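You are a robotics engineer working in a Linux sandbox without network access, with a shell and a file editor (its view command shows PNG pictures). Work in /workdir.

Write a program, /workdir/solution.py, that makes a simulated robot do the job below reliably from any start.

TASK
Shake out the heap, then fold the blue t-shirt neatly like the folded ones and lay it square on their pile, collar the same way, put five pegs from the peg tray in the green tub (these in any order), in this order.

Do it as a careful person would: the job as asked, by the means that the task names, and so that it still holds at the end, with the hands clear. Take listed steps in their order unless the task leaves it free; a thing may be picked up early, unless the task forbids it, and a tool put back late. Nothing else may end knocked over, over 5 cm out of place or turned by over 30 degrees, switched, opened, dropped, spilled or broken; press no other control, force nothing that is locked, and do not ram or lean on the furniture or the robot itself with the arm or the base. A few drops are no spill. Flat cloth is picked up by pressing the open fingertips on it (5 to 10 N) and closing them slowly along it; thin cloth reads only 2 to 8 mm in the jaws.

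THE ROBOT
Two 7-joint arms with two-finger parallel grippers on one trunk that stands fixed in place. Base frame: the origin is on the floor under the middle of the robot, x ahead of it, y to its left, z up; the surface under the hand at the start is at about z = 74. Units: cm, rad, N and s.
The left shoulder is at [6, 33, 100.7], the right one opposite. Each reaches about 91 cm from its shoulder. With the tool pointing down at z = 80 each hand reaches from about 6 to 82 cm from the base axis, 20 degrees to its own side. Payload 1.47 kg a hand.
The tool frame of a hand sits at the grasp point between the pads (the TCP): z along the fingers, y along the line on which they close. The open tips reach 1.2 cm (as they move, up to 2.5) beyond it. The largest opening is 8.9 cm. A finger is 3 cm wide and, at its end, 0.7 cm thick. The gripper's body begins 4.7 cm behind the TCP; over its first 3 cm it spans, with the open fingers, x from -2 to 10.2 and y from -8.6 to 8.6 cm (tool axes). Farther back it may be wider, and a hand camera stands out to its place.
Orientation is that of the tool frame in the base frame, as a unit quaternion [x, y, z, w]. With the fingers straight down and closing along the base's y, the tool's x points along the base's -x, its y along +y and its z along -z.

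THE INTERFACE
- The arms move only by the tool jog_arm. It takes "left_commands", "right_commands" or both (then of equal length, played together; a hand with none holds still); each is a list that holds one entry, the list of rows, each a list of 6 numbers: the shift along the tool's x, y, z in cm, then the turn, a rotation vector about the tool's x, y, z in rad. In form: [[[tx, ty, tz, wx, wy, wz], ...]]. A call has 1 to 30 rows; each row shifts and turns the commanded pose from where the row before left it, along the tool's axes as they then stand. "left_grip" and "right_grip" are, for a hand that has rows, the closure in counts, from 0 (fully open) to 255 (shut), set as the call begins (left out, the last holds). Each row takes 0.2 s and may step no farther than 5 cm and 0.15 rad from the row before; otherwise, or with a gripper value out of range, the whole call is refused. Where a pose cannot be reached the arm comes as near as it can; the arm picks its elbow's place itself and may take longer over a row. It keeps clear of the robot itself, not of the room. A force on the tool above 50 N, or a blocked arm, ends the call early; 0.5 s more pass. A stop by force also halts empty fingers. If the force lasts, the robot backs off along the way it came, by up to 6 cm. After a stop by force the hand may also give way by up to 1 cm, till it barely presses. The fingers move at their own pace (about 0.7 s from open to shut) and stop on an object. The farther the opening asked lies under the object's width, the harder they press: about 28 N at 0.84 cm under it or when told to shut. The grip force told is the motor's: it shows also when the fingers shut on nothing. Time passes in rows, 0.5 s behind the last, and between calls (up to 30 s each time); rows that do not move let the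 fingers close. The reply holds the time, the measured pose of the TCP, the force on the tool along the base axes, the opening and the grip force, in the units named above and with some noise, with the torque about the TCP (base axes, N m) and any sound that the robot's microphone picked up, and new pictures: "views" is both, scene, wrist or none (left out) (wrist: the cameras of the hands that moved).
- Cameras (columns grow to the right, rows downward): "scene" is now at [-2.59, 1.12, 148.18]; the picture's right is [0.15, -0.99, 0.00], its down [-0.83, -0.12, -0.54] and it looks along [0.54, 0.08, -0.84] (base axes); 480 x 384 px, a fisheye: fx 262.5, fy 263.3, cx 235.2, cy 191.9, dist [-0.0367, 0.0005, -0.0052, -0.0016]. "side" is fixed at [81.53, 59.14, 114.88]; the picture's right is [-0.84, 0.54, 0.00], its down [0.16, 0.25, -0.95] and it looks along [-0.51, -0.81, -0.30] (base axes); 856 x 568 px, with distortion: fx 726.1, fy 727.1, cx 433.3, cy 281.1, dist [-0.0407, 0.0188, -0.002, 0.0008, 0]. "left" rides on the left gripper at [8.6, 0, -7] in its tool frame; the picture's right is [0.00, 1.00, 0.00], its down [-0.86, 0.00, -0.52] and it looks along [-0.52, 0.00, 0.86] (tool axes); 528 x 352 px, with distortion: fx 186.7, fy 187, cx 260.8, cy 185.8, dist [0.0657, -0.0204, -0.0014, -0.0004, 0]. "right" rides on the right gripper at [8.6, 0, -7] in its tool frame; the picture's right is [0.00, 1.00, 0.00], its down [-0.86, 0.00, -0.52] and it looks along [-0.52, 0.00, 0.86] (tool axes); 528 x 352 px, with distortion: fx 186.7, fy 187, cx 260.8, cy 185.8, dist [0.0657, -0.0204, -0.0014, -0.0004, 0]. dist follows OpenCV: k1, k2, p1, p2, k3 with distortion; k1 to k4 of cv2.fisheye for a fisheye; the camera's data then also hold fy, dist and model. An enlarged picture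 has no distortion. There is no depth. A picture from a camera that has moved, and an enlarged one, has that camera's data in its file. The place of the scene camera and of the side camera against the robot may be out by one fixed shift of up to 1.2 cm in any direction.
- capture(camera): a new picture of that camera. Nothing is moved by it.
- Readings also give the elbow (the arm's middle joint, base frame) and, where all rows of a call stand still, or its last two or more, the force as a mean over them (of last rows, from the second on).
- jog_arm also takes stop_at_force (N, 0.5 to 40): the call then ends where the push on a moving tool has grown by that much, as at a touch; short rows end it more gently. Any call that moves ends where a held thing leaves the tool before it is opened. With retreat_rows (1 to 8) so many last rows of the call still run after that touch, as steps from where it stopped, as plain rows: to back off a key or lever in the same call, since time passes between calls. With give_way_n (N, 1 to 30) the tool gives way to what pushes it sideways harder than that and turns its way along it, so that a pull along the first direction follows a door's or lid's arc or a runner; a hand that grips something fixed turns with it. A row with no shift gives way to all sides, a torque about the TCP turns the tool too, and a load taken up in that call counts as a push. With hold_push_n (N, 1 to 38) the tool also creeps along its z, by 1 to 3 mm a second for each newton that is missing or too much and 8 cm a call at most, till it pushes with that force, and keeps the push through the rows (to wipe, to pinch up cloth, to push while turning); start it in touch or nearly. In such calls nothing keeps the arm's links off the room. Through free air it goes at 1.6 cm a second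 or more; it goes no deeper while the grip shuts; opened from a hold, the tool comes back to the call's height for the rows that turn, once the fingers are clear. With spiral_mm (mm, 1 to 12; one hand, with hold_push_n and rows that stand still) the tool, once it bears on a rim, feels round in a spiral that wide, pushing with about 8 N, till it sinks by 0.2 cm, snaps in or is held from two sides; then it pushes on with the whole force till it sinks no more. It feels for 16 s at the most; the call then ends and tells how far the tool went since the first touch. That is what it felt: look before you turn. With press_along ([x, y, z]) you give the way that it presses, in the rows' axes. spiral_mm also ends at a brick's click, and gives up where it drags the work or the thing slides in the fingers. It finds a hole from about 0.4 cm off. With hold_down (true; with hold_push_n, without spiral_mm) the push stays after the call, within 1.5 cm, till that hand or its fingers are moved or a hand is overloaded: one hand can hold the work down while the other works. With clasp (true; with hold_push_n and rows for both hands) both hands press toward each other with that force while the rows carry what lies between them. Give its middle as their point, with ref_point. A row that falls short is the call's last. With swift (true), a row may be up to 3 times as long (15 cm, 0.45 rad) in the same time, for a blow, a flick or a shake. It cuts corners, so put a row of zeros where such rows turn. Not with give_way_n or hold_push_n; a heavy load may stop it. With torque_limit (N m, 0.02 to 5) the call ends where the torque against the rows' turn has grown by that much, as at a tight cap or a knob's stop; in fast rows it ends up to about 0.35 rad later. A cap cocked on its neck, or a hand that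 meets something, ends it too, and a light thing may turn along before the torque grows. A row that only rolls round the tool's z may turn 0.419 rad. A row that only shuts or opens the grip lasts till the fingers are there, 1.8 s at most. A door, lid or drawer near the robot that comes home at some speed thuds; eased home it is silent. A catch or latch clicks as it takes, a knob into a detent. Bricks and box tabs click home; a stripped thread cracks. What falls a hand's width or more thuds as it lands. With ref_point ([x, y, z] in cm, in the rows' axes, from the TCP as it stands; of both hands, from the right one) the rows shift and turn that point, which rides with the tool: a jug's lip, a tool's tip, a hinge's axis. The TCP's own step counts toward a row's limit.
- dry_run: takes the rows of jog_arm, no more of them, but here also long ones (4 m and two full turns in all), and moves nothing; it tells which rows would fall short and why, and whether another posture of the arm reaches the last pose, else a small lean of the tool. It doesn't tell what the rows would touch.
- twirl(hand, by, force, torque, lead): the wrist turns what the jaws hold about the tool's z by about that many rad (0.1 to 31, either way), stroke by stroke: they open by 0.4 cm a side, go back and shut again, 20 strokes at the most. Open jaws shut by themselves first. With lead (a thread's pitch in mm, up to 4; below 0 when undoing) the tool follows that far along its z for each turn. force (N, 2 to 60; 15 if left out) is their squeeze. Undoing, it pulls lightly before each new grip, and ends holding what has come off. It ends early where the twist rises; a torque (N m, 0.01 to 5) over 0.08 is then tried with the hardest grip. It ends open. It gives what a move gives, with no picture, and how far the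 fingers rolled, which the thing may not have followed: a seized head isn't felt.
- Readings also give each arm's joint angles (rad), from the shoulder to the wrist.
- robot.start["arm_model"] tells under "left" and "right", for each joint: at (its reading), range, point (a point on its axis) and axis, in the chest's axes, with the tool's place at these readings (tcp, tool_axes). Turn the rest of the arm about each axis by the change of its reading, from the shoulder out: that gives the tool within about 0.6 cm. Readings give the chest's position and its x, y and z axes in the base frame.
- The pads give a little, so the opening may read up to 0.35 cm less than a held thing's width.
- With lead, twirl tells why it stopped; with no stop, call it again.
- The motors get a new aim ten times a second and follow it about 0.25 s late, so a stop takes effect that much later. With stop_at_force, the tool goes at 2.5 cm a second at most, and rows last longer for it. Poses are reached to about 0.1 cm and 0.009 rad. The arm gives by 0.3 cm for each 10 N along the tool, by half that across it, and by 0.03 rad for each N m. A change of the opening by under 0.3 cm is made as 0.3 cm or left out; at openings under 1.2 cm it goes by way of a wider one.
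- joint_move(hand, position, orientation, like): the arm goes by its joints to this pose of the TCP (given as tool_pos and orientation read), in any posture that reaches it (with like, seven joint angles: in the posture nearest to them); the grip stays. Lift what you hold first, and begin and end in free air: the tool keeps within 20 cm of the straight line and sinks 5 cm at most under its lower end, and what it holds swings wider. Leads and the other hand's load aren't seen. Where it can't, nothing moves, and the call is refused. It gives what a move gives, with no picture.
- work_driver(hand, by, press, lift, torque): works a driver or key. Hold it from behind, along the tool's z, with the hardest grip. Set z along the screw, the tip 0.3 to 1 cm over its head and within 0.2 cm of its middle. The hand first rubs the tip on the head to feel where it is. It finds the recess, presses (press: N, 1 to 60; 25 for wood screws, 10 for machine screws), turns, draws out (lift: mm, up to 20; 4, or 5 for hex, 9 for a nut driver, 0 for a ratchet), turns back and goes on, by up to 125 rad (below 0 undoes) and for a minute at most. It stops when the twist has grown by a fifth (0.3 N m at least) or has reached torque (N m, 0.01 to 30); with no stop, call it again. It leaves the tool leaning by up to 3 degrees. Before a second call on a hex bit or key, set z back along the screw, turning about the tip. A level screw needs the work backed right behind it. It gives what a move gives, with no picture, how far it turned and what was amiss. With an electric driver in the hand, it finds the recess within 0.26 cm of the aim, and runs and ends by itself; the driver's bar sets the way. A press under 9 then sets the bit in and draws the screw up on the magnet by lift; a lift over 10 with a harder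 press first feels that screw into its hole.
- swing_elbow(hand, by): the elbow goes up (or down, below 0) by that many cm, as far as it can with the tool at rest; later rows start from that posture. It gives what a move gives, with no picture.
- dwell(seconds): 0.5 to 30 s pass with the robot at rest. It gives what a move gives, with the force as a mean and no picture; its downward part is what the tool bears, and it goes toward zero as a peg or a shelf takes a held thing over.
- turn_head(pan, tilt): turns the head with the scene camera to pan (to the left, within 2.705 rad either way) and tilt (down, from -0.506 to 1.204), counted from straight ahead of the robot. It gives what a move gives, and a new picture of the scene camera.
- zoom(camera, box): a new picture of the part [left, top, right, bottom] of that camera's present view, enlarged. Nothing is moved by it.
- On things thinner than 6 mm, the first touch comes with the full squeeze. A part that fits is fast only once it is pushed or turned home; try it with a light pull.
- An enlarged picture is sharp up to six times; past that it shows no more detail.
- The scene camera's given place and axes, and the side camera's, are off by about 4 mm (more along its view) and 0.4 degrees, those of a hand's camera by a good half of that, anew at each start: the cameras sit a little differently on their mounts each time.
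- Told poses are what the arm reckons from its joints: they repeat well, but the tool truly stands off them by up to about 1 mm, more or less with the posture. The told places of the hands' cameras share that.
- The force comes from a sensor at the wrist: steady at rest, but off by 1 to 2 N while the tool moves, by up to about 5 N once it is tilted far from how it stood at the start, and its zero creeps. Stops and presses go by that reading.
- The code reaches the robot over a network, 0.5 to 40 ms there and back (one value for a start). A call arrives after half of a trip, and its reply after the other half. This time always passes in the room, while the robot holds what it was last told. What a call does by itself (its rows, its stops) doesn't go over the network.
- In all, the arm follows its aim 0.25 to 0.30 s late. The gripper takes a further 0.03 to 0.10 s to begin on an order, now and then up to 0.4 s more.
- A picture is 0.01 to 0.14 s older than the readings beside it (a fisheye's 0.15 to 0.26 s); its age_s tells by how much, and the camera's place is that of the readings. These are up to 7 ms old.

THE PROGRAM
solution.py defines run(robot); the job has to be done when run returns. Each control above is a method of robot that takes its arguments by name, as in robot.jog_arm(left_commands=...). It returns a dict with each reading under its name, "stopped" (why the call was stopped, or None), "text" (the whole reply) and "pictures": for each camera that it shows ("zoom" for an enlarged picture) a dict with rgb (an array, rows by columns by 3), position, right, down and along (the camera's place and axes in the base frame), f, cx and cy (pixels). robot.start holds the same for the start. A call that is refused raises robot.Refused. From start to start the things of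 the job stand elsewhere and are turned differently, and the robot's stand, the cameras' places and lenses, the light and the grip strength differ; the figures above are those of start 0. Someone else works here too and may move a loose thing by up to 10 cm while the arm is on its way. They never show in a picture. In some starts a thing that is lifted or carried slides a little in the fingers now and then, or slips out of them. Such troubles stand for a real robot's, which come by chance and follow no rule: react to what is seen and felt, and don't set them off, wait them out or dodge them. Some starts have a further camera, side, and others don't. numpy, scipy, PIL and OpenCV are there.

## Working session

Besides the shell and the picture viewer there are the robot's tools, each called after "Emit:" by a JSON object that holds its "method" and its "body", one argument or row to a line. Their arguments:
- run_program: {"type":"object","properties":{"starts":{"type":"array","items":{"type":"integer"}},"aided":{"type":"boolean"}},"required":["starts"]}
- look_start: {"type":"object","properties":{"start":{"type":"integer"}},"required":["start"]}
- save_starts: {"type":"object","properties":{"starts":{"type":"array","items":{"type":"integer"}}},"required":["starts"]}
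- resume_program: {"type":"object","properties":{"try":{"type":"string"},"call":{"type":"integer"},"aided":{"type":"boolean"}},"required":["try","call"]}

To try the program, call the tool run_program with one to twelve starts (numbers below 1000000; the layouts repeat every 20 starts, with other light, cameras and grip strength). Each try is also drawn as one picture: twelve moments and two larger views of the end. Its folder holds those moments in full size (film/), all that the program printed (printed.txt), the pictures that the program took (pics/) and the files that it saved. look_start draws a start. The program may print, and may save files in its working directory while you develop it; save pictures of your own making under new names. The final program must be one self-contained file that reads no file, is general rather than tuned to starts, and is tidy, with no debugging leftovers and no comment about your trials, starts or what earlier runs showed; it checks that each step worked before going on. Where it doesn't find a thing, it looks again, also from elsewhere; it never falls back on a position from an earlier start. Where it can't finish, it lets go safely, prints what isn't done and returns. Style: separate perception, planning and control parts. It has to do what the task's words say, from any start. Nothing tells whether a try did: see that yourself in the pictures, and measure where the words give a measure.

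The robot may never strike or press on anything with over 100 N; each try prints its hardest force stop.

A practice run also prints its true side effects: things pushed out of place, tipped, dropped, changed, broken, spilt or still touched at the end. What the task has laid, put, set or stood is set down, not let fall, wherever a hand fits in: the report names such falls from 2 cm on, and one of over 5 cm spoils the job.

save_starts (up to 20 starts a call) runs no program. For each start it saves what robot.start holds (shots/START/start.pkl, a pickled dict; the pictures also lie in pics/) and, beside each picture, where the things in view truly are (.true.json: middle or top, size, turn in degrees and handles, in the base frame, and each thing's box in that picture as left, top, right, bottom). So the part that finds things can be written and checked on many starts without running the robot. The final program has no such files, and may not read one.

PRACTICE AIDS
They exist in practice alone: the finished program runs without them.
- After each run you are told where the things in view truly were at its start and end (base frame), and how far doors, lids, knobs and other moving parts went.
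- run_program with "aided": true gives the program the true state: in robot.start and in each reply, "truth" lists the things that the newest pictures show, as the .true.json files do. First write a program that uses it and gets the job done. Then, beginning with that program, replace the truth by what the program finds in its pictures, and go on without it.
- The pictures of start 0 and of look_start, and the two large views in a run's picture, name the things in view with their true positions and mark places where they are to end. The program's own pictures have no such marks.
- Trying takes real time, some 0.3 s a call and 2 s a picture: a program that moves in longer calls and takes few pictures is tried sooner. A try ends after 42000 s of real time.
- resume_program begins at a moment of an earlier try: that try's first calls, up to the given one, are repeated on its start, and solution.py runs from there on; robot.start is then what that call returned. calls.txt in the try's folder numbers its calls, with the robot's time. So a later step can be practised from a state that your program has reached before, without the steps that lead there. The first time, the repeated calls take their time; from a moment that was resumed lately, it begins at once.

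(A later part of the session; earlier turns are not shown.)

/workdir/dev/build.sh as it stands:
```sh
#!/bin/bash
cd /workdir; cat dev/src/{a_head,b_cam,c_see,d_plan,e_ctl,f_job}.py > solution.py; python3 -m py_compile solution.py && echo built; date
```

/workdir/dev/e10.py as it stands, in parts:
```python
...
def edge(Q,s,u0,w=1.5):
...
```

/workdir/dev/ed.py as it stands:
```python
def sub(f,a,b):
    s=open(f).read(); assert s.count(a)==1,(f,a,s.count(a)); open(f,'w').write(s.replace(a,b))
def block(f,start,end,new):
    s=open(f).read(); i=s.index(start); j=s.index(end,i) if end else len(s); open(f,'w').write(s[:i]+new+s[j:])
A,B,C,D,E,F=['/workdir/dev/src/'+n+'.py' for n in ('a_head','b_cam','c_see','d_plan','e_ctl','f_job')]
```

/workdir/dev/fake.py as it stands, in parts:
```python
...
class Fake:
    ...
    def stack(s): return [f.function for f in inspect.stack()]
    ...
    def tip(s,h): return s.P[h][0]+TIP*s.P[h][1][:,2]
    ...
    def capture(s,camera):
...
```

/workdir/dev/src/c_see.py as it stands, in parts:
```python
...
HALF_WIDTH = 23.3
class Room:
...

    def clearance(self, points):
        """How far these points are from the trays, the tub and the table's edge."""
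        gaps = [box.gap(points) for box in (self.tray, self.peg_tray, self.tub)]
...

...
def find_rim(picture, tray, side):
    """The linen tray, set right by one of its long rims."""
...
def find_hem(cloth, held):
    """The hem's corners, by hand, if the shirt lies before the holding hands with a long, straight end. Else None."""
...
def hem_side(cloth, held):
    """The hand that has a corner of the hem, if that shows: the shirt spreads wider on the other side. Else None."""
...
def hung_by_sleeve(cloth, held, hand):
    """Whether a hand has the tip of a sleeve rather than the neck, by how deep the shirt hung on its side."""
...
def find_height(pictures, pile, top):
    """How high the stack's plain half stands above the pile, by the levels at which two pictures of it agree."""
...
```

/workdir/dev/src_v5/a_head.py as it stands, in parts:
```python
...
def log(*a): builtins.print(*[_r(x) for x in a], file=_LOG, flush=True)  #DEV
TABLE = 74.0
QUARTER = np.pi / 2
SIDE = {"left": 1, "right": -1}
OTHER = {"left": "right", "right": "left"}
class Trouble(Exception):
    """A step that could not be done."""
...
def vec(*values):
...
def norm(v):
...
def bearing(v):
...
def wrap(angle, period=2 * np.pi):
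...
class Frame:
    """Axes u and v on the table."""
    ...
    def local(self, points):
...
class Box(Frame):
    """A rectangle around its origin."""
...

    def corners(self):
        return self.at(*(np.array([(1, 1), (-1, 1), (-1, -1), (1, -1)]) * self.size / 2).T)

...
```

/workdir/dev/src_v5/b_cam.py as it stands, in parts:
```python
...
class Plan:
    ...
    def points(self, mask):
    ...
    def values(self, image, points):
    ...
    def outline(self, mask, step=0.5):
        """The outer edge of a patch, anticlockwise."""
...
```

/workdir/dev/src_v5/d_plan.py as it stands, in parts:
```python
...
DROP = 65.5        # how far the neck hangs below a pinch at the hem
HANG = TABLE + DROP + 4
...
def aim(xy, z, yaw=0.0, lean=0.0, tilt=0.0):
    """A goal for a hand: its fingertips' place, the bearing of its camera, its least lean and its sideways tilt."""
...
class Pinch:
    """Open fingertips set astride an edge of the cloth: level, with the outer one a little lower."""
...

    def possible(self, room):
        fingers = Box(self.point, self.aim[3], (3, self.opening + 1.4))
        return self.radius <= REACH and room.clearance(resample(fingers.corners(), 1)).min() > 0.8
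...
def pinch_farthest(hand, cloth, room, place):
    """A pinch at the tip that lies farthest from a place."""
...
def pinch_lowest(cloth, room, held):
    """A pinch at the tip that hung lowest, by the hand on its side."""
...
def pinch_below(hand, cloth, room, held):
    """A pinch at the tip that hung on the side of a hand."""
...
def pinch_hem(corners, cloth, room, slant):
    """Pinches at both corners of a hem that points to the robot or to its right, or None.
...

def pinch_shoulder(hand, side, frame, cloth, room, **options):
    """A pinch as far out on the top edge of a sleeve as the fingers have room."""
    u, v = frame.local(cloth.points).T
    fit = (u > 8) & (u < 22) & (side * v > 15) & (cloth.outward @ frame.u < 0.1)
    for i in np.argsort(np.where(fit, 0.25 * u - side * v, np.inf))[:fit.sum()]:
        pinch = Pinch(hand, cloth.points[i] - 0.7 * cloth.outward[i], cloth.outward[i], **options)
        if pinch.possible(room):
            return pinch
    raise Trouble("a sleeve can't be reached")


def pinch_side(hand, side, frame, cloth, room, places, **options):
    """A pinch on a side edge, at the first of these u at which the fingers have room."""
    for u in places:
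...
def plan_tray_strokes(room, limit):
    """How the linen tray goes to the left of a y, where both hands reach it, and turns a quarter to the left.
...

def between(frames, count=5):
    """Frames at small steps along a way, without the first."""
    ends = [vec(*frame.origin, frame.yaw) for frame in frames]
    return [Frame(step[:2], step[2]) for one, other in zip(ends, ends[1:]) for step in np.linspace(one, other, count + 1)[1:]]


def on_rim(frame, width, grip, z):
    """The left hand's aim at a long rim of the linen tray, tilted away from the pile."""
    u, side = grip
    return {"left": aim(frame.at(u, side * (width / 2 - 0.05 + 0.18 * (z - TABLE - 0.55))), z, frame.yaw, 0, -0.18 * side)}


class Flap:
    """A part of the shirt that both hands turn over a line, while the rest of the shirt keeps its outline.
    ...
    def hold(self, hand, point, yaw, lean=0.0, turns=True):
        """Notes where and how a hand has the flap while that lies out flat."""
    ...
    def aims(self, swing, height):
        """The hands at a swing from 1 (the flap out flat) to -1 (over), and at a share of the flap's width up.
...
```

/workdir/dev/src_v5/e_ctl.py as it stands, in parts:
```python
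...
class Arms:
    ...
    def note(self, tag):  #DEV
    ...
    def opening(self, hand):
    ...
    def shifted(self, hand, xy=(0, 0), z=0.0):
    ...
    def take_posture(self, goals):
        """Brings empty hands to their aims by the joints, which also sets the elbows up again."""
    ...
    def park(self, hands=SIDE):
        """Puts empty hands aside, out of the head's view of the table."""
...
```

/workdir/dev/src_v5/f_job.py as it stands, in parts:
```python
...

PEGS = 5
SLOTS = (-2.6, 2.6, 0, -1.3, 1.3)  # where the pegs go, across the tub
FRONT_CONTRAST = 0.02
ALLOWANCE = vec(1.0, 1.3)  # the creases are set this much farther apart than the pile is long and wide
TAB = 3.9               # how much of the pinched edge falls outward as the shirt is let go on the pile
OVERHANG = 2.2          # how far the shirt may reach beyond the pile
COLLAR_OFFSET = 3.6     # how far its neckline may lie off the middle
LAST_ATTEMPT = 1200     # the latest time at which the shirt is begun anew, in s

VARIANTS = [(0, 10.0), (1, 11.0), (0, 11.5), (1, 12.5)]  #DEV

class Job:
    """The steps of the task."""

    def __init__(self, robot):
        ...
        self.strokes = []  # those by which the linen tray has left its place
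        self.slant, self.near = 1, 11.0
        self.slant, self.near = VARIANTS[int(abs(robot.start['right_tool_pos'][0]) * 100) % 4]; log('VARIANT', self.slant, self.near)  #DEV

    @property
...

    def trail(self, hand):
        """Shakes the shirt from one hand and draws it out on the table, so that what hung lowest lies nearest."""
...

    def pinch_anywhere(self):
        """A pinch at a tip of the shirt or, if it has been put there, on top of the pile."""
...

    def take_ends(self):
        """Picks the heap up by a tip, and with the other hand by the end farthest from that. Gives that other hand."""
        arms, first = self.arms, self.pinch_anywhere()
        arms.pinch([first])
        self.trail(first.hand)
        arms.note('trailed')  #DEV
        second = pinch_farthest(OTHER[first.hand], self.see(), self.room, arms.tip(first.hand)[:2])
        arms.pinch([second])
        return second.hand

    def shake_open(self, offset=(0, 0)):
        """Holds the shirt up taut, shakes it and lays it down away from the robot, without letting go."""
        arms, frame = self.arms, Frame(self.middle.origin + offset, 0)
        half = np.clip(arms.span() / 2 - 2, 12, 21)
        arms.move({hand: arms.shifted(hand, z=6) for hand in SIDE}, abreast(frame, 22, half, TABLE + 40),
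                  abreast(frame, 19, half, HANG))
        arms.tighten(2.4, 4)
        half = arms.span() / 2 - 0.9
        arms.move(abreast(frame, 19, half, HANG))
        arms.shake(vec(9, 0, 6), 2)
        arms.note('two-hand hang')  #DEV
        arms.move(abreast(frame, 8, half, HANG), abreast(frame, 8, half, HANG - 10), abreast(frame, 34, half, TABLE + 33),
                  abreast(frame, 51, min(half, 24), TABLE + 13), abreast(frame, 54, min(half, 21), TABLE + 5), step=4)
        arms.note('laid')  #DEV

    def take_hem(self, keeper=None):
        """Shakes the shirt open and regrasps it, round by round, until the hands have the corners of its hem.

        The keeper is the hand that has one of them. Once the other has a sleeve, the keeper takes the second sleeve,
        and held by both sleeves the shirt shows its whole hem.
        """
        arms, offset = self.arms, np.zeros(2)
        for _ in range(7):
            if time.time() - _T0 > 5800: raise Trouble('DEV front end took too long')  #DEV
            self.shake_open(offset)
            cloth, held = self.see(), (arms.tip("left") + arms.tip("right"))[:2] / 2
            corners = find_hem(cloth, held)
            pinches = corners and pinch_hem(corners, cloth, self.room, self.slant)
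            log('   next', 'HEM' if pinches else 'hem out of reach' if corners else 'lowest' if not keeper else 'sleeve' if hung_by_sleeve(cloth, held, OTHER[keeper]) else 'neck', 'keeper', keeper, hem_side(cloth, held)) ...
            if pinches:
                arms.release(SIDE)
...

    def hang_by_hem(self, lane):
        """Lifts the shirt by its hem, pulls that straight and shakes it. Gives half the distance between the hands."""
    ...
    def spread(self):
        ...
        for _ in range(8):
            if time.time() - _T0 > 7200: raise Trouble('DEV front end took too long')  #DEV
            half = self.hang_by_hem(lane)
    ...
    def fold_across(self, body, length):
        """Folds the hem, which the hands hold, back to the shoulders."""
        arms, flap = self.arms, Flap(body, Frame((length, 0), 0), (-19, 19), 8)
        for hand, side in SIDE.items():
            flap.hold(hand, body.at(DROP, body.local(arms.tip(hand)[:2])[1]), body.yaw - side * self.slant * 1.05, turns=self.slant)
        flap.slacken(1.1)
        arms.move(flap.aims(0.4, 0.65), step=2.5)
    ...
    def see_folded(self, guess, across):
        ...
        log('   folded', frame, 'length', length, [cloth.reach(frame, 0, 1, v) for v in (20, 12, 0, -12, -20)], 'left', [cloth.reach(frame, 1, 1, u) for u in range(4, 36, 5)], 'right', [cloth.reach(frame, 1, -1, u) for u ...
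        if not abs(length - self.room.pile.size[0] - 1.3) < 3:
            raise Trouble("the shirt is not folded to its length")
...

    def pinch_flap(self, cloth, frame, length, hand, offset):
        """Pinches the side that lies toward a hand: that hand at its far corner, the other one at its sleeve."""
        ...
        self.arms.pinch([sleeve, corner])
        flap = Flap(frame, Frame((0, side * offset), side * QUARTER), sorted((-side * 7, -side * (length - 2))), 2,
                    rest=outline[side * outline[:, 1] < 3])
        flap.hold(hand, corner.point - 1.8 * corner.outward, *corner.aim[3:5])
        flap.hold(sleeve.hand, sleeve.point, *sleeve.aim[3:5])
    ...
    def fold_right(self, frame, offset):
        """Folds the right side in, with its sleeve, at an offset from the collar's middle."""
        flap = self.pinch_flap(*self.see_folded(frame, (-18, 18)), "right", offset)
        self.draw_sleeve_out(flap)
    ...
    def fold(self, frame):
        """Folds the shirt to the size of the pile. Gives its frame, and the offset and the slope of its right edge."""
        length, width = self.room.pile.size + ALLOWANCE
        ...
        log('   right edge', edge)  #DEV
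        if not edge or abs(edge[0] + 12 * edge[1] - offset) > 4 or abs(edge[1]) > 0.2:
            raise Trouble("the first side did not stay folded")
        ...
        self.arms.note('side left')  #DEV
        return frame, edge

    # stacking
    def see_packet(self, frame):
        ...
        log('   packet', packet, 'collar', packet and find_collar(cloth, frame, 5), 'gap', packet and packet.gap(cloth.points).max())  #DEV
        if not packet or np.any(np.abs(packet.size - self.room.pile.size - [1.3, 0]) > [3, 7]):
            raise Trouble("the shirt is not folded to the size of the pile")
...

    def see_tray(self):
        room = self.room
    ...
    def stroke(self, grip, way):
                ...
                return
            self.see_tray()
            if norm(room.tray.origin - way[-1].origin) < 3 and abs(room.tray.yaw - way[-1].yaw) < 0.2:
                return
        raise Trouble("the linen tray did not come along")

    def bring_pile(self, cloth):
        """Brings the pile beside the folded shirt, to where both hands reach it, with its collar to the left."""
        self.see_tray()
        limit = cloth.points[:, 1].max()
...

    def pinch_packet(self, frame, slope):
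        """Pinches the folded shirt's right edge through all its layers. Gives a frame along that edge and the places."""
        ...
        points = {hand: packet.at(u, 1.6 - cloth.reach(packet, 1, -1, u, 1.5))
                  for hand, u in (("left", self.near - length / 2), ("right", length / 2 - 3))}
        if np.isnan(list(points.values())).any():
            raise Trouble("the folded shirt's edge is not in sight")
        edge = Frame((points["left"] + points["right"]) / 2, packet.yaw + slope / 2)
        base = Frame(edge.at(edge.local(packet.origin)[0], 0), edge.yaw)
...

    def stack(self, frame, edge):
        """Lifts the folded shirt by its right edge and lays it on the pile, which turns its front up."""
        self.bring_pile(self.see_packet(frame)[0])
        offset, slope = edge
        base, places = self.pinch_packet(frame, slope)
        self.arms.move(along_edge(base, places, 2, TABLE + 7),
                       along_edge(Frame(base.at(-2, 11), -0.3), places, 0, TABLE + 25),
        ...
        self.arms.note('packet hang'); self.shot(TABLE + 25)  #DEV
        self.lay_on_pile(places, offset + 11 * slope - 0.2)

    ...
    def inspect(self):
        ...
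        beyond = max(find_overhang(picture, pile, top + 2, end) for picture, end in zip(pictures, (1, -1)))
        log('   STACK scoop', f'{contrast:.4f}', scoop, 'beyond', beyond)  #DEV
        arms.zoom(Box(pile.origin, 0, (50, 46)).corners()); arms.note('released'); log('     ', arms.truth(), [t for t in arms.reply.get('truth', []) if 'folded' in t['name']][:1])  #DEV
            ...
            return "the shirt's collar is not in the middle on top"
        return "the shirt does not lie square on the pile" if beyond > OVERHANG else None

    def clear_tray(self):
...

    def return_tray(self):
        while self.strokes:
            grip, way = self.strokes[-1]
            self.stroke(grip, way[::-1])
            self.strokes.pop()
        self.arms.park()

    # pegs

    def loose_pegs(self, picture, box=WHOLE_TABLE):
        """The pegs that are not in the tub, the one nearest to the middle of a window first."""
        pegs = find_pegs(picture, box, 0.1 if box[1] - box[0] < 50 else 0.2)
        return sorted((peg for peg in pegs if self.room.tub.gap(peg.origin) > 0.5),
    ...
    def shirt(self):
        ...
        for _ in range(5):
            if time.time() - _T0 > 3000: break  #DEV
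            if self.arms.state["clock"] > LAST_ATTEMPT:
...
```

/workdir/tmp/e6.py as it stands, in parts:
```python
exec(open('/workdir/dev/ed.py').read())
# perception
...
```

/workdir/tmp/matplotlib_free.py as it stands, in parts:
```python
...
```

```bash
cd /workdir; cat > tmp/e7.py <<'EOF'
exec(open('/workdir/dev/ed.py').read())
# planning
sub(D,'''    def possible(self, room):
''','''    def hanging_yaw(self):
        """The hand's bearing that turns the pinched tip toward the right, however it lay, as far as the wrist goes."""
        return np.clip(wrap(self.aim[3] - bearing(self.outward) - QUARTER + 0.8) - 0.8, -1.7, 1.0)

    def possible(self, room):
''')
block(D,'def pinch_shoulder(','def pinch_side(','''def pinch_shoulder(hand, side, frame, cloth, room, **options):
    """A pinch as far out on the top edge of a sleeve as the fingers have room, clear of the layer that lies on it."""
    u, v = frame.local(cloth.points).T
    fit = (u > 8) & (u < 22) & (side * v > 15) & (cloth.outward @ frame.u < 0.1)
    for i in np.argsort(np.where(fit, 0.25 * u - side * v, np.inf))[:fit.sum()]:
        inset = np.clip(side * v[i] - HALF_WIDTH - 2.8, 0, 0.7)
        pinch = Pinch(hand, cloth.points[i] - inset * cloth.outward[i], cloth.outward[i], **options)
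        if pinch.possible(room):
            return pinch
    raise Trouble("a sleeve can't be reached")


''')
sub(D,'''def on_rim(frame, width, grip, z):
    """The left hand's aim at a long rim of the linen tray, tilted away from the pile."""
    u, side = grip
    return {"left": aim(frame.at(u, side * (width / 2 - 0.05 + 0.18 * (z - TABLE - 0.55))), z, frame.yaw, 0, -0.18 * side)}
''','''def on_rim(frame, width, grip, height):
    """The left hand's aim so high above its grip on a long rim of the linen tray, tilted away from the pile."""
    u, side = grip
    place = frame.at(u, side * (width / 2 - 0.05 + 0.18 * height))
    return {"left": aim(place, TABLE + 0.55 + height, frame.yaw, 0, -0.18 * side)}
''')
sub(D,'''def between(frames, count=5):
    """Frames at small steps along a way, without the first."""
    ends = [vec(*frame.origin, frame.yaw) for frame in frames]
    return [Frame(step[:2], step[2]) for one, other in zip(ends, ends[1:]) for step in np.linspace(one, other, count + 1)[1:]]
''','''def between(start, end):
    """Frames at small steps from one to another, without the first."""
    steps = np.linspace(vec(*start.origin, start.yaw), vec(*end.origin, end.yaw), 6)
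    return [Frame(step[:2], step[2]) for step in steps[1:]]
''')
# job
block(F,'PEGS = 5','class Job:','''PEGS = 5
SLOTS = (-2.6, 2.6, 0, -1.3, 1.3)  # where the pegs go, across the tub
FRONT_CONTRAST = 0.02      # how clearly the neck's seam shows on a shirt that lies on its back
ALLOWANCE = vec(1.2, 1.3)  # the creases are set this much farther apart than the pile is long and wide
TAB = 3.9                  # how much of the pinched edge falls outward as the shirt is let go on the pile
SLANT = 0.045              # the right crease is set at this angle, since its far end rolls inward
OVERHANG = 2.2             # how far the shirt may reach beyond the pile
THICKNESS = 4.8            # how high it may stand on the pile
COLLAR_OFFSET = 3.6        # how far its neckline may lie off the middle
LAST_ATTEMPT = 1100        # the latest time at which the shirt is begun anew, in s


''')
sub(F,'''        self.slant, self.near = 1, 11.0
        self.slant, self.near = VARIANTS[int(abs(robot.start['right_tool_pos'][0]) * 100) % 4]; log('VARIANT', self.slant, self.near)  #DEV
''','''        self.slant = 0     # 1 while the hands have the hem with their fingers closed toward its corners
        self.keep = int(abs(robot.start['right_tool_pos'][0]) * 100) % 2; log('VARIANT', self.keep)  #DEV
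''')
block(F,'    def trail(self, hand):','    def pinch_anywhere(','''    def trail(self, hand, yaw):
        """Shakes the shirt from one hand and draws it out on the table, so that what hung lowest lies nearest."""
        arms, middle, ahead = self.arms, self.middle, 3.3 * abs(yaw)
        start = Frame((self.room.edge, min(middle.origin[1], 5)), 0) if hand == "left" else middle
        at = lambda frame, u, v, z: {hand: aim(frame.at(u, SIDE[hand] * v), TABLE + z, yaw)}
        arms.move({hand: arms.shifted(hand, z=10)}, at(middle, 22, 4, 50), at(middle, 19, 4, 78))
        arms.shake(vec(0, 0, 11), 3)
        arms.note('hang'); log('   yaw', yaw)  #DEV
        arms.move(at(start, 9 + ahead, 1, 77), at(middle, 28 + ahead, 7, 50), at(middle, 48 + ahead / 3, 11, 33),
                  at(middle, 55, 13, 20), step=4)

''')
block(F,'    def take_ends(self):','    def hang_by_hem(','''    def take_ends(self):
        """Picks the heap up by a tip, and with the other hand by the end farthest from that. Gives the first pinch."""
        arms, first = self.arms, self.pinch_anywhere()
        arms.pinch([first])
        self.trail(first.hand, first.hanging_yaw())
        arms.note('trailed')  #DEV
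        arms.pinch([pinch_farthest(OTHER[first.hand], self.see(), self.room, arms.tip(first.hand)[:2])])
        return first

    def shake_open(self, offset, yaws):
        """Holds the shirt up taut, shakes it and lays it down away from the robot, without letting go.

        Gives how far apart the hands got.
        """
        arms, frame = self.arms, Frame(self.middle.origin + offset, 0)
        at = lambda u, half, z: {hand: aim(frame.at(u, side * half), z, yaws.get(hand, 0) * (z > TABLE + 20))
                                 for hand, side in SIDE.items()}
        half = np.clip(arms.span() / 2 - 2, 12, 21)
        arms.move({hand: arms.shifted(hand, z=6) for hand in SIDE}, at(22, half, TABLE + 40), at(19, half, HANG))
        arms.tighten(2.4, 4)
        half = arms.span() / 2 - 0.9
        arms.move(at(19, half, HANG))
        arms.shake(vec(9, 0, 6), 2)
        arms.note('two-hand hang')  #DEV
        arms.move(at(8, half, HANG), at(8, half, HANG - 10), at(34, half, TABLE + 33), at(51, min(half, 24), TABLE + 13),
                  at(54, min(half, 21), TABLE + 5), step=4)
        arms.note('laid')  #DEV
        return 2 * half

    def take_hem(self, first=None):
        """Shakes the shirt open and regrasps it, round by round, until the hands have the corners of its hem.

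        The keeper is the hand that has one of them. Once the other has a sleeve, the keeper takes the second sleeve,
        and held by both sleeves the shirt shows its whole hem. The tip of the first pinch is taken for a sleeve.
        """
        arms, offset = self.arms, np.zeros(2)
        keeper, yaws = (OTHER[first.hand], {first.hand: first.hanging_yaw()}) if first else (None, {})
        if not self.keep: yaws = {}  #DEV
        for _ in range(7):
            if time.time() - _T0 > 9000: raise Trouble('DEV front end took too long')  #DEV
            span = self.shake_open(offset, yaws)
            cloth, held = self.see(), (arms.tip("left") + arms.tip("right"))[:2] / 2
            corners = find_hem(cloth, held) if span > 2 * HALF_WIDTH - 3 else None
            pinches = corners and pinch_hem(corners, cloth, self.room, 0)
            log('   next', 'HEM' if pinches else 'hem out of reach' if corners else 'lowest' if not keeper else 'sleeve' if hung_by_sleeve(cloth, held, OTHER[keeper]) else 'neck', 'keeper', keeper, hem_side(cloth, held), 'span', span, 'first', bool(first))  #DEV
            if pinches:
                arms.release(SIDE)
                self.slant = 0
                return arms.pinch(pinches)
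            if corners and not offset.any():
                offset = np.clip(self.middle.at(19, 0) - np.mean(list(corners.values()), 0), [-4, -8], [4, 8])
                continue
            keeper, offset = keeper and (hem_side(cloth, held) or keeper), np.zeros(2)
            if not keeper:
                pinch = pinch_lowest(cloth, self.room, held)
                keeper = pinch.hand
            elif first and first.hand != keeper or hung_by_sleeve(cloth, held, OTHER[keeper]):
                pinch, keeper = pinch_below(keeper, cloth, self.room, held), None
            else:
                pinch = pinch_below(OTHER[keeper], cloth, self.room, held)
            first, yaws[pinch.hand] = None, 0
            arms.release([pinch.hand])
            arms.pinch([pinch])
        raise Trouble("the shirt's hem did not come out")

''')
sub(F,"if time.time() - _T0 > 7200: raise","if time.time() - _T0 > 10500: raise")
sub(F,"if time.time() - _T0 > 3000: break","if time.time() - _T0 > 5500: break")
sub(F,'''        """Folds the hem, which the hands hold, back to the shoulders."""
        arms, flap = self.arms, Flap(body, Frame((length, 0), 0), (-19, 19), 8)
        for hand, side in SIDE.items():
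            flap.hold(hand, body.at(DROP, body.local(arms.tip(hand)[:2])[1]), body.yaw - side * self.slant * 1.05, turns=self.slant)
''','''        """Folds the hem, which the hands hold, back to the shoulders, a little to the left to spare the right sleeve."""
        arms, flap = self.arms, Flap(body, Frame((length, 0), 0), (-19, 19), 8)
        log('   hands in body', [body.local(arms.tip(hand)[:2]) for hand in SIDE])  #DEV
        for hand, side in SIDE.items():
            flap.hold(hand, body.at(DROP, 0.7 + side * arms.span() / 2), body.yaw - side * self.slant * 1.05, turns=self.slant)
''')
sub(F,"def pinch_flap(self, cloth, frame, length, hand, offset):","def pinch_flap(self, cloth, frame, length, hand, offset, slant=0.0):")
sub(F,'''        flap = Flap(frame, Frame((0, side * offset), side * QUARTER), sorted((-side * 7, -side * (length - 2))), 2,
                    rest=outline[side * outline[:, 1] < 3])
''','''        flap = Flap(frame, Frame((0, side * (offset - 6 * slant)), side * (QUARTER + slant)),
                    sorted((-side * 7, -side * (length - 2))), 2, rest=outline[side * outline[:, 1] < 3])
''')
sub(F,'''(-18, 18)), "right", offset)''','''(-18, 18)), "right", offset, SLANT)''')
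sub(F,'''        """Folds the shirt to the size of the pile. Gives its frame, and the offset and the slope of its right edge."""''',
'''        """Folds the shirt to the size of the pile. Gives its frame, and how far its neck lies from its right edge."""''')
sub(F,'''abs(edge[0] + 12 * edge[1] - offset) > 4 or abs(edge[1]) > 0.2:''','''abs(edge[0] + 12 * edge[1] - offset) > 2.2 or abs(edge[1]) > 0.15:''')
sub(F,"        return frame, edge\n","        return frame, edge[0] + 6 * edge[1] - 0.2\n")
sub(F,"self.room.pile.size[0] - 1.3) < 3","self.room.pile.size[0] - 1.5) < 3")
sub(F,"self.room.pile.size - [1.3, 0])","self.room.pile.size - [1.5, 0])")
block(F,'    def see_tray(self):','    def bring_pile(','''    def see_tray(self, side):
        """Finds the linen tray again, by its pile and from above the rim on one side."""
        arms, room = self.arms, self.room
        pile = self.see_pile(room.pile, room.top + 1.5 * self.stacked)[0]
        pile = Box(pile.origin, room.pile.yaw + wrap(pile.yaw - room.pile.yaw, np.pi), room.pile.size)
        guess = room.tray.moved(room.pile, pile)
        arms.move({"left": aim(guess.at(6, side * 12), room.top + 24, guess.yaw)})
        room.put_tray(find_rim(arms.capture("left"), guess, side))
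        log('   seen', pile, 'guess', guess, 'rim', room.tray)  #DEV

    def slide_tray(self, grip, way):
        """Slides the linen tray, with its pile, along a way. Tells whether the fingers kept their hold on its rim."""
        arms, tray = self.arms, self.room.tray
        rim = lambda frame, height, wider=0: on_rim(frame, tray.size[1] + wider, grip, height)
        holds = lambda: 0.25 < arms.opening("left") < 0.8 and arms.tip("left")[2] < TABLE + 1.3
        arms.take_posture(rim(tray, 14))
        arms.move(rim(tray, 3), jaws={"left": 2.2})
        if not arms.move(rim(tray, 0), step=2, stop_at_force=5) and arms.tip("left")[2] > TABLE + 1:
            arms.move(rim(tray, 2.5, 0.8), rim(tray, 0, 0.8), step=2, stop_at_force=10)
        arms.still(["left"], jaws=0)
        arms.note('rim')  #DEV
        arrived = holds()
        for start, end in zip([tray] + way, way):
            if arrived:
                arrived = arms.move(*[rim(frame, 0.3) for frame in between(start, end)], step=1, stop_at_force=35) and holds()
                hand = Frame(arms.tip("left")[:2], arms.aims["left"][3])
                self.room.put_tray(Frame(hand.at(-grip[0], -grip[1] * tray.size[1] / 2), hand.yaw))
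                arms.note('slid tray'); log('   torque', arms.state['left_wrist_torque'], arrived, arms.state['stopped'])  #DEV
        arms.still(["left"], jaws=2.2)
        arms.move(rim(self.room.tray, 4.5), rim(self.room.tray, 13.5))
        return arrived

    def stroke(self, grip, way):
        """Brings the linen tray to the end of a way, with a new look and a new grip where it does not follow."""
        room = self.room
        for _ in range(5):
            passed = np.argmin([norm(frame.origin - room.tray.origin) + 20 * abs(frame.yaw - room.tray.yaw) for frame in way])
            if self.slide_tray(grip, way[min(passed + 1, len(way) - 1):]):
                return
            self.see_tray(grip[1])
            if norm(room.tray.origin - way[-1].origin) < 2.5 and abs(room.tray.yaw - way[-1].yaw) < 0.15:
                return
        raise Trouble("the linen tray did not come along")

''')
sub(F,'''        self.see_tray()
        limit = cloth.points[:, 1].max()
        for grip, way in plan_tray_strokes(self.room, limit):
            self.strokes.append((grip, way))
            self.stroke(grip, way)
        self.room.pile = self.see_pile(self.room.pile, self.room.top, limit + 3)[0]
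        log('   pile', self.room.pile, 'tray', self.room.tray)  #DEV
''','''        room, limit = self.room, cloth.points[:, 1].max()
        room.pile, room.tray = self.see_pile(room.pile, room.top)
        log('   pile', room.pile, 'tray', room.tray)  #DEV
        for grip, way in plan_tray_strokes(room, limit):
            self.strokes.append((grip, way))
            self.stroke(grip, way)
        pile = self.see_pile(room.pile, room.top, limit + 3)[0]
        room.tray, room.pile = room.tray.moved(room.pile, Frame(pile.origin, room.pile.yaw)), pile
        log('   pile', room.pile, 'tray', room.tray)  #DEV
''')
sub(F,"def pinch_packet(self, frame, slope):","def pinch_packet(self, frame):")
sub(F,"self.near - length / 2","11.3 - length / 2")
sub(F,"packet.yaw + slope / 2)","packet.yaw)")
sub(F,"def stack(self, frame, edge):","def stack(self, frame, neck):")
sub(F,'''        offset, slope = edge
        base, places = self.pinch_packet(frame, slope)
''','''        base, places = self.pinch_packet(frame)
''')
sub(F,"self.lay_on_pile(places, offset + 11 * slope - 0.2)","self.lay_on_pile(places, neck)")
sub(F,"'beyond', beyond)  #DEV","'beyond', beyond, 'height', find_height(pictures, pile, top))  #DEV")
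sub(F,'''        return "the shirt does not lie square on the pile" if beyond > OVERHANG else None
''','''        if beyond > OVERHANG:
            return "the shirt does not lie square on the pile"
        return "the shirt does not lie smooth" if find_height(pictures, pile, top) > THICKNESS else None
''')
sub(F,'''    def return_tray(self):
        while self.strokes:
            grip, way = self.strokes[-1]
            self.stroke(grip, way[::-1])
            self.strokes.pop()
        self.arms.park()
''','''    def return_tray(self):
        """Slides the linen tray back the way it came, and looks whether it is in its place."""
        while self.strokes:
            grip, way = self.strokes[-1]
            self.stroke(grip, way[::-1])
            if len(self.strokes) == 1:
                self.see_tray(grip[1])
                if norm(self.room.tray.origin - way[0].origin) > 3 or abs(self.room.tray.yaw - way[0].yaw) > 0.2:
                    self.stroke(grip, way[:1])
            self.strokes.pop()
        self.arms.park()
''')
sub(A,'''    def corners(self):
''','''    def moved(self, start, end):
        """The rectangle as it rides on a frame that goes from one place to another."""
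        return Box(end.at(*start.local(self.origin)), self.yaw + end.yaw - start.yaw, self.size)

    def corners(self):
''')
sub(C,'''    def clearance(self, points):
''','''    def put_tray(self, frame):
        """Notes a new place of the linen tray, with the pile on it."""
        self.pile, self.tray = (box.moved(self.tray, frame) for box in (self.pile, self.tray))

    def clearance(self, points):
''')
EOF
cp -r dev/src tmp/src_pre7; python3 tmp/e7.py && bash dev/build.sh && sed -n 120,140p dev/fake.py; (time python3 dev/fake.py) 2>&1 | cut -c1-190 | tail -90
```

```text
built
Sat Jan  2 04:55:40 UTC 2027
    def find_scoop(*a): return (0.04 if a[3]>3 else 0.0),vec(8,0)
VARIANTS[:]=[VARIANTS[int(os.environ.get('V',0))]]*4
run(F); print('rows',F.st['clock'],'tray',F.tray)
Traceback (most recent call last):
  File "/workdir/dev/fake.py", line 121, in <module>
    VARIANTS[:]=[VARIANTS[int(os.environ.get('V',0))]]*4
                 ^^^^^^^^
NameError: name 'VARIANTS' is not defined

real	0m0.891s
user	0m0.926s
sys	0m0.094s
```

```bash
cd /workdir; python3 - <<'EOF'
exec(open('/workdir/dev/ed.py').read())
sub(F,'''        pile = self.see_pile(room.pile, room.top, limit + 3)[0]
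        room.tray, room.pile = room.tray.moved(room.pile, Frame(pile.origin, room.pile.yaw)), pile
''','''        room.pile = self.see_pile(room.pile, room.top, limit + 3)[0]
        room.tray = Box(room.tray.at(room.tray.local(room.pile.origin)[0], 0), room.tray.yaw, room.tray.size)
''')
sub('/workdir/dev/fake.py',"VARIANTS[:]=[VARIANTS[int(os.environ.get('V',0))]]*4\n","def find_height(*a): return 3.0\n")
EOF
bash dev/build.sh; (time CHECK=1 python3 dev/fake.py) 2>&1 | cut -c1-170 | grep -vE "^   (span|beyond|torque)" | tail -100
```

```text
built
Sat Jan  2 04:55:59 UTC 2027
[65 107.2s 12] laid L [78.  33.7 79. ] 0.5 [ 0. -0.  0.] R [78.  -8.3 79. ] 0.5 [-0.  0. -0.] j1j3 [0.1 0.1] [0.6 0.4]
   next HEM keeper None None span 60.2 first False
   pinch [['left', array([37.4, 32.3]), -0.08, 0.0, -0.07], ['right', array([ 37.4, -12.2]), -0.08, 0.0, 0.07]]
[73 118.5s 14] shut L [37.4 32.3 75.4] 0.5 [-0.  -2.8 -0. ] R [ 37.4 -12.2  75.4] 0.5 [0.  2.8 0. ] j1j3 [ 0. -0.] [0.3 0.3]
[81 131.5s 15] hem hang L [ 44.   38.7 143.5] 0.5 [-0.  -2.3 -0. ] R [ 44.   -7.7 143.5] 0.5 [0.  2.3 0. ] j1j3 [ 0. -0.] [0.3 0.3]
[82 138.0s 15] hem lay L [82.  38.7 88. ] 0.5 [-0.  -4.3 -0. ] R [82.  -7.7 88. ] 0.5 [0.  4.3 0. ] j1j3 [ 0. -0.] [0.3 0.3]
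   collar [30.1 15.5]
   body <[30.1 15.5] -0.0 > width 46.56 shoulders [28.24, 28.84]
   FACING 0.0000 truth front None
   hands in body [array([51.9, 23.2]), array([ 51.9, -23.2])]
   overshoot {'left': 2.2, 'right': 2.21} further {'left': -8, 'right': -8} tension 6.9
   overshoot {'left': -2.3, 'right': -2.27} further {'left': -4.27, 'right': -4.25} tension 5.65
   overshoot {'left': -0.56, 'right': -0.55} further {'left': -10.18, 'right': -10.1} tension 4.8
[98 162.9s 20] crossed L [ 42.  48. 102.] 2.25 [ -0.  -31.2  -0. ] R [ 42. -32. 102.] 2.25 [ 0.  31.2  0. ] j1j3 [-0.2 -0.2] [0. 0.]
   located [29.8 15.4] [34.91, -0.0]
   folded <[29.8 15.4] 0.0 > length 34.91 [34.91, 34.91, 34.91, 34.91, 34.91] left [17.5, 24.83, 28.01, 28.07, 27.14, 23.33, 23.29] right [17.12, 24.53, 28.61, 27.93, 26.
   pinch [['left', array([ 44.1, -12.5]), -40.87, 0.5, 0.17], ['right', array([62.4, -6.9]), 0.0, 0.0, 0.07]]
[104 172.6s 21] shut L [ 44.1 -12.5  76.2] 0.5 [ 0.  0. -0.] R [62.4 -6.9 75.5] 0.5 [-0. -0.  0.] j1j3 [0.4 0.5] [0.2 0.2]
   track <[29.8 15.4] 0.0 > fit 56 of 165 collar [29.8 15.4]
   track <[29.8 15.4] -0.0 > fit 51 of 165 collar [29.8 15.4]
[109 175.3s 23] sleeve out L [ 44.9 -16.5  79.7] 0.5 [ 0.  0. -0.] R [62.4 -6.9 76.1] 0.5 [-0. -0.  0.] j1j3 [0.4 0.5] [0.2 0.2]
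   places {'right': array([ 9.6, 33. ]), 'left': array([22.3, 16.1])}
[110 178.4s 23] slid L [ 45.2 -24.5  82.9] 0.5 [ 0.  0. -0.] R [ 62.  -12.6  82.9] 0.5 [-0. -0.  0.] j1j3 [0.4 0.5] [0.2 0.2]
   shift 10.36 expected <[29.8  5. ] -0.0 >
   track <[29.8  6. ] 1.0 > fit 62 of 165 collar [29.8  5.9]
   FAKE close (10.9, array([50.8, -5.7, 97. ]), array([61.6, -7. , 97.3]), {'left': array([ 46. , -10.6,  86.7,   0.2,   0.4,   0. ]), 'right': array([61.6, -7. , 83. , -
   track <[29.8  6. ] 1.0 > fit 92 of 165 collar [29.8  6. ]
   overshoot {'right': -0.73, 'left': -0.32} further {'left': -2, 'right': -2} tension 0.0
[119 193.1s 25] side right L [ 42.  48. 102.] 2.25 [ -0.  -31.2  -0. ] R [ 42. -32. 102.] 2.25 [ 0.  31.2  0. ] j1j3 [-0.2 -0.2] [0. 0.]
   located [29.8  6. ] [34.92, -0.0]
   folded <[29.8  6. ] 1.2 > length 34.93 [34.93, 34.98, 34.97, nan, nan] left [16.99, 24.78, 28.71, 28.1, 27.15, 23.4, 23.31] right [9.83, 9.85, 9.8, 9.91, 9.77, 9.87, 9
   right edge [9.75, 0.0]
   pinch [['right', array([43.3, 34.2]), 51.76, 0.5, -0.17], ['left', array([61.8, 29.1]), 1.23, 0.0, -0.07]]
[125 202.8s 27] shut L [61.8 29.1 75.5] 0.5 [-0.  0.  0.] R [43.3 34.2 76.2] 0.5 [ 0. -0. -0.] j1j3 [0. 0.] [0.8 0.5]
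   FAKE close (11.4, array([ 58.2,  24.9, 100.1]), array([49.2, 24. , 93.1]), {'left': array([61.4, 24.3, 78.4,  0. ,  0. ,  0. ]), 'right': array([44. , 27.8, 82.5,  0.1
[133 217.0s 28] side left L [ 42.  48. 102.] 2.25 [ -0.  -31.2  -0. ] R [ 42. -32. 102.] 2.25 [ 0.  31.2  0. ] j1j3 [-0.2 -0.2] [0. 0.]
   packet <[47.2  8.1] 1.0 [34.9 23.1]> collar [29.8  6. ] gap 0.14
   pile <[51.9 60. ] 2.9 [34.1 27.2]> tray <[51.9 60. ] 1.7 [36.1 34.3]>
[141 225.4s 29] rim L [38.5 42.5 74.5] 0.5 [  1.4 -28.8  10.6] R [ 42. -32. 102.] 2.25 [ -1.4  28.8 -10.6] j1j3 [-0.1  0. ] [0. 0.]
   FAKE tight left [31.  37.5 74.8  0.   0.   0.2] 0.0 j 4 0.15
[142 227.9s 30] slid tray L [31.  37.5 74.8] 0.5 [  4.  -25.4   9.9] R [ 42. -32. 102.] 2.25 [-4.  25.4 -9.9] j1j3 [-0.1  0. ] [0. 0.]
[144 238.1s 31] slid tray L [72.4 30.2 74.8] 0.5 [-10.9 -22.4   9.7] R [ 42. -32. 102.] 2.25 [10.9 22.4 -9.7] j1j3 [-0.1  0. ] [0. 0.]
[150 245.3s 32] rim L [51.1 60.5 74.5] 0.5 [ -4.2 -42.7  12.7] R [ 42. -32. 102.] 2.25 [  4.2  42.7 -12.7] j1j3 [-0.3 -0.4] [0. 0.]
[151 248.8s 32] slid tray L [41.  52.  74.8] 0.5 [  0.4 -36.   11.6] R [ 42. -32. 102.] 2.25 [ -0.4  36.  -11.6] j1j3 [-0.3 -0.4] [0. 0.]
[152 252.3s 33] slid tray L [37.4 41.8 74.8] 0.5 [  1.8 -28.3  10.4] R [ 42. -32. 102.] 2.25 [ -1.8  28.3 -10.4] j1j3 [-0.3 -0.4] [0. 0.]
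[158 259.5s 34] rim L [71.6 41.2 74.5] 0.5 [-12.1 -29.8  11.2] R [ 42. -32. 102.] 2.25 [ 12.1  29.8 -11.2] j1j3 [-0.1 -0.1] [0. 0.]
[159 262.0s 35] slid tray L [61.6 41.2 74.8] 0.5 [ -7.7 -28.7  10.7] R [ 42. -32. 102.] 2.25 [  7.7  28.7 -10.7] j1j3 [-0.1 -0.1] [0. 0.]
   pile <[44.5 41.5] 90.0 [34.  27.2]> tray <[44.5 41.5] 88.9 [36.1 34.3]>
   packet <[47.2  8.1] 1.0 [34.9 23.1]> collar [29.8  6. ] gap 0.13
   pinch [['left', array([41.2, -2. ]), 0.96, 0.0, 0.07], ['right', array([61.9, -1.7]), 0.96, 0.0, 0.07]]
   FAKE close (12.6, array([49.2, -2.6, 95.6]), array([61.9, -2.3, 95.6]), {'left': array([41.2, -2. , 86.2,  0. ,  0. ,  0.1]), 'right': array([61.9, -1.7, 86.2,  0. ,  
[171 279.4s 37] shut L [41.2 -2.  75.7] 0.5 [ 0.  0. -0.] R [61.9 -1.7 75.7] 0.5 [-0. -0.  0.] j1j3 [0.4 0.5] [0.3 0.3]
   FAKE close (11.1, array([ 47.3,  11. , 115.6]), array([ 56.2,   4.4, 116. ]), {'left': array([ 40.5,  15.1, 106.1,  -0.5,   0. ,   0. ]), 'right': array([ 57.3,   5.2,
[172 285.3s 37] packet hang L [ 42.7  23.3 120. ] 0.5 [ 0. -0. -0.] R [ 53.8   5.9 120. ] 0.5 [-0.  0.  0.] j1j3 [0.4 0.5] [0.3 0.3]
[175 289.5s 38] above L [ 48.6  48.  123.4] 0.5 [ 0. -0. -0.] R [ 48.6  27.3 123.4] 0.5 [-0.  0.  0.] j1j3 [0.4 0.5] [0.3 0.3]
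   neck 9.57 end 9.95 {'left': array([-6.2, -0. ]), 'right': array([14.5,  0. ])}
[177 293.8s 38] turning L [ 29.3  48.  104.1] 0.5 [ 0. -0. -0.] R [ 29.3  27.3 104.1] 0.5 [-0.  0.  0.] j1j3 [0.4 0.5] [0.3 0.3]
[179 299.1s 39] put L [54.5 48.  80.6] 0.5 [-0. -0. -0.] R [54.5 27.3 80.6] 0.5 [0. 0. 0.] j1j3 [0.4 0.5] [0.3 0.3]
      beyond end,left,right [-0.  -0.8 -0.8]
      beyond end,left,right [-1.  -0.8 -0.8]
   STACK scoop 0.0400 [8. 0.] beyond -0.0 height 3.0
[189 310.7s 41] released L [ 44.5  30.5 105.4] 8.0 [ -0.7 -17.3  -0.9] R [ 42. -32. 102.] 2.66 [ 0.7 17.3  0.9] j1j3 [0. 0.] [0. 0.]
      None []
[193 315.9s 41] rim L [61.6 41.2 74.5] 0.5 [ -7.7 -28.7  10.8] R [ 42. -32. 102.] 2.66 [  7.7  28.7 -10.8] j1j3 [-0.1 -0.1] [0. 0.]
[194 318.6s 42] slid tray L [71.6 41.2 74.8] 0.5 [-12.1 -29.8  11.1] R [ 42. -32. 102.] 2.66 [ 12.1  29.8 -11.1] j1j3 [-0.1 -0.1] [0. 0.]
[200 325.8s 43] rim L [37.4 41.8 74.5] 0.5 [  1.8 -28.4  10.6] R [ 42. -32. 102.] 2.66 [ -1.8  28.4 -10.6] j1j3 [-0.2 -0.2] [0. 0.]
[201 329.3s 44] slid tray L [41.  52.  74.8] 0.5 [  0.4 -36.   11.6] R [ 42. -32. 102.] 2.66 [ -0.4  36.  -11.6] j1j3 [-0.2 -0.2] [0. 0.]
[202 332.8s 44] slid tray L [51.1 60.5 74.8] 0.5 [ -4.2 -42.7  12.5] R [ 42. -32. 102.] 2.66 [  4.2  42.7 -12.5] j1j3 [-0.2 -0.2] [0. 0.]
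[208 340.0s 45] rim L [72.3 30.3 74.5] 0.5 [-10.9 -22.4   9.9] R [ 42. -32. 102.] 2.66 [10.9 22.4 -9.9] j1j3 [0.1 0. ] [0. 0.]
   FAKE tight left [31.  37.5 74.8  0.   0.   0.2] 0.0 j 4 0.15
[210 350.2s 46] slid tray L [31.  37.5 74.8] 0.5 [  4.  -25.4   9.9] R [ 42. -32. 102.] 2.66 [-4.  25.4 -9.9] j1j3 [0.1 0. ] [0. 0.]
[211 352.7s 47] slid tray L [38.5 42.4 74.8] 0.5 [  1.4 -28.8  10.5] R [ 42. -32. 102.] 2.66 [ -1.4  28.8 -10.5] j1j3 [0.1 0. ] [0. 0.]
   seen <[52.5 59.9] 2.9 [34.  27.2]> guess <[52.5 59.9] 1.7 [36.1 34.3]> rim <[52.5 60. ] 1.7 [36.1 34.3]>
   loose pegs 5 done 0
   FAKE peg off [-0. -0.]
[225 366.5s 49] peg L [ 42.  48. 102.] 8.0 [ -1.7 -24.   -9.6] R [ 37.2 -20.   74.8] 1.56 [ 1.7 24.   9.6] j1j3 [-0.2 -0.2] [0.2 0.2]
[230 371.1s 50] in tub L [ 42.  48. 102.] 8.0 [  5.7 -30.8 -10.9] R [ 56.2 -28.6  74.8] 1.56 [-5.7 30.8 10.9] j1j3 [-0.2 -0.2] [0.2 0.2]
   loose pegs 4 done 1
   FAKE peg off [0. 0.]
[239 379.4s 52] peg L [ 42.  48. 102.] 8.0 [ -1.6 -27.  -10.2] R [ 37.6 -24.   74.8] 1.56 [ 1.6 27.  10.2] j1j3 [-0.2 -0.2] [0. 0.]
[244 384.0s 53] in tub L [ 42.  48. 102.] 8.0 [  5.2 -27.  -10.3] R [ 55.7 -23.4  74.8] 1.56 [-5.2 27.  10.3] j1j3 [-0.2 -0.2] [0. 0.]
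   loose pegs 3 done 2
   FAKE peg off [-0.  0.]
[253 392.1s 54] peg L [ 42.  48. 102.] 8.0 [ -1.6 -30.  -10.7] R [ 38.  -28.   74.8] 1.56 [ 1.6 30.  10.7] j1j3 [-0.2 -0.2] [0. 0.]
[258 396.7s 55] in tub L [ 42.  48. 102.] 8.0 [  5.5 -28.9 -10.6] R [ 56.  -26.   74.8] 1.56 [-5.5 28.9 10.6] j1j3 [-0.2 -0.2] [0. 0.]
   loose pegs 2 done 3
   FAKE peg off [-0. -0.]
[267 404.8s 56] peg L [ 42.  48. 102.] 8.0 [ -1.5 -33.  -11.2] R [ 38.4 -32.   74.8] 1.56 [ 1.5 33.  11.2] j1j3 [-0.2 -0.2] [0. 0.]
[272 409.4s 57] in tub L [ 42.  48. 102.] 8.0 [  5.6 -29.9 -10.8] R [ 56.1 -27.3  74.8] 1.56 [-5.6 29.9 10.8] j1j3 [-0.2 -0.2] [0. 0.]
   loose pegs 1 done 4
   FAKE peg off [-0.  0.]
[281 417.5s 58] peg L [ 42.  48. 102.] 8.0 [ -1.4 -36.  -11.7] R [ 38.8 -36.   74.8] 1.56 [ 1.4 36.  11.7] j1j3 [-0.2 -0.2] [0. 0.]
[286 422.1s 59] in tub L [ 42.  48. 102.] 8.0 [  5.3 -27.9 -10.4] R [ 55.9 -24.7  74.8] 1.56 [-5.3 27.9 10.4] j1j3 [-0.2 -0.2] [0. 0.]
   loose pegs 0 done 5
[290 426.4s 60] end L [ 42.  48. 102.] 8.0 [ -0.  -31.2  -0. ] R [ 42. -32. 102.] 2.66 [ 0.  31.2  0. ] j1j3 [-0.2 -0.2] [0. 0.]
rows 426.4 tray <[52.  59.9] 2.9 [39. 34.]>

real	1m0.631s
user	0m58.358s
sys	0m1.944s
```

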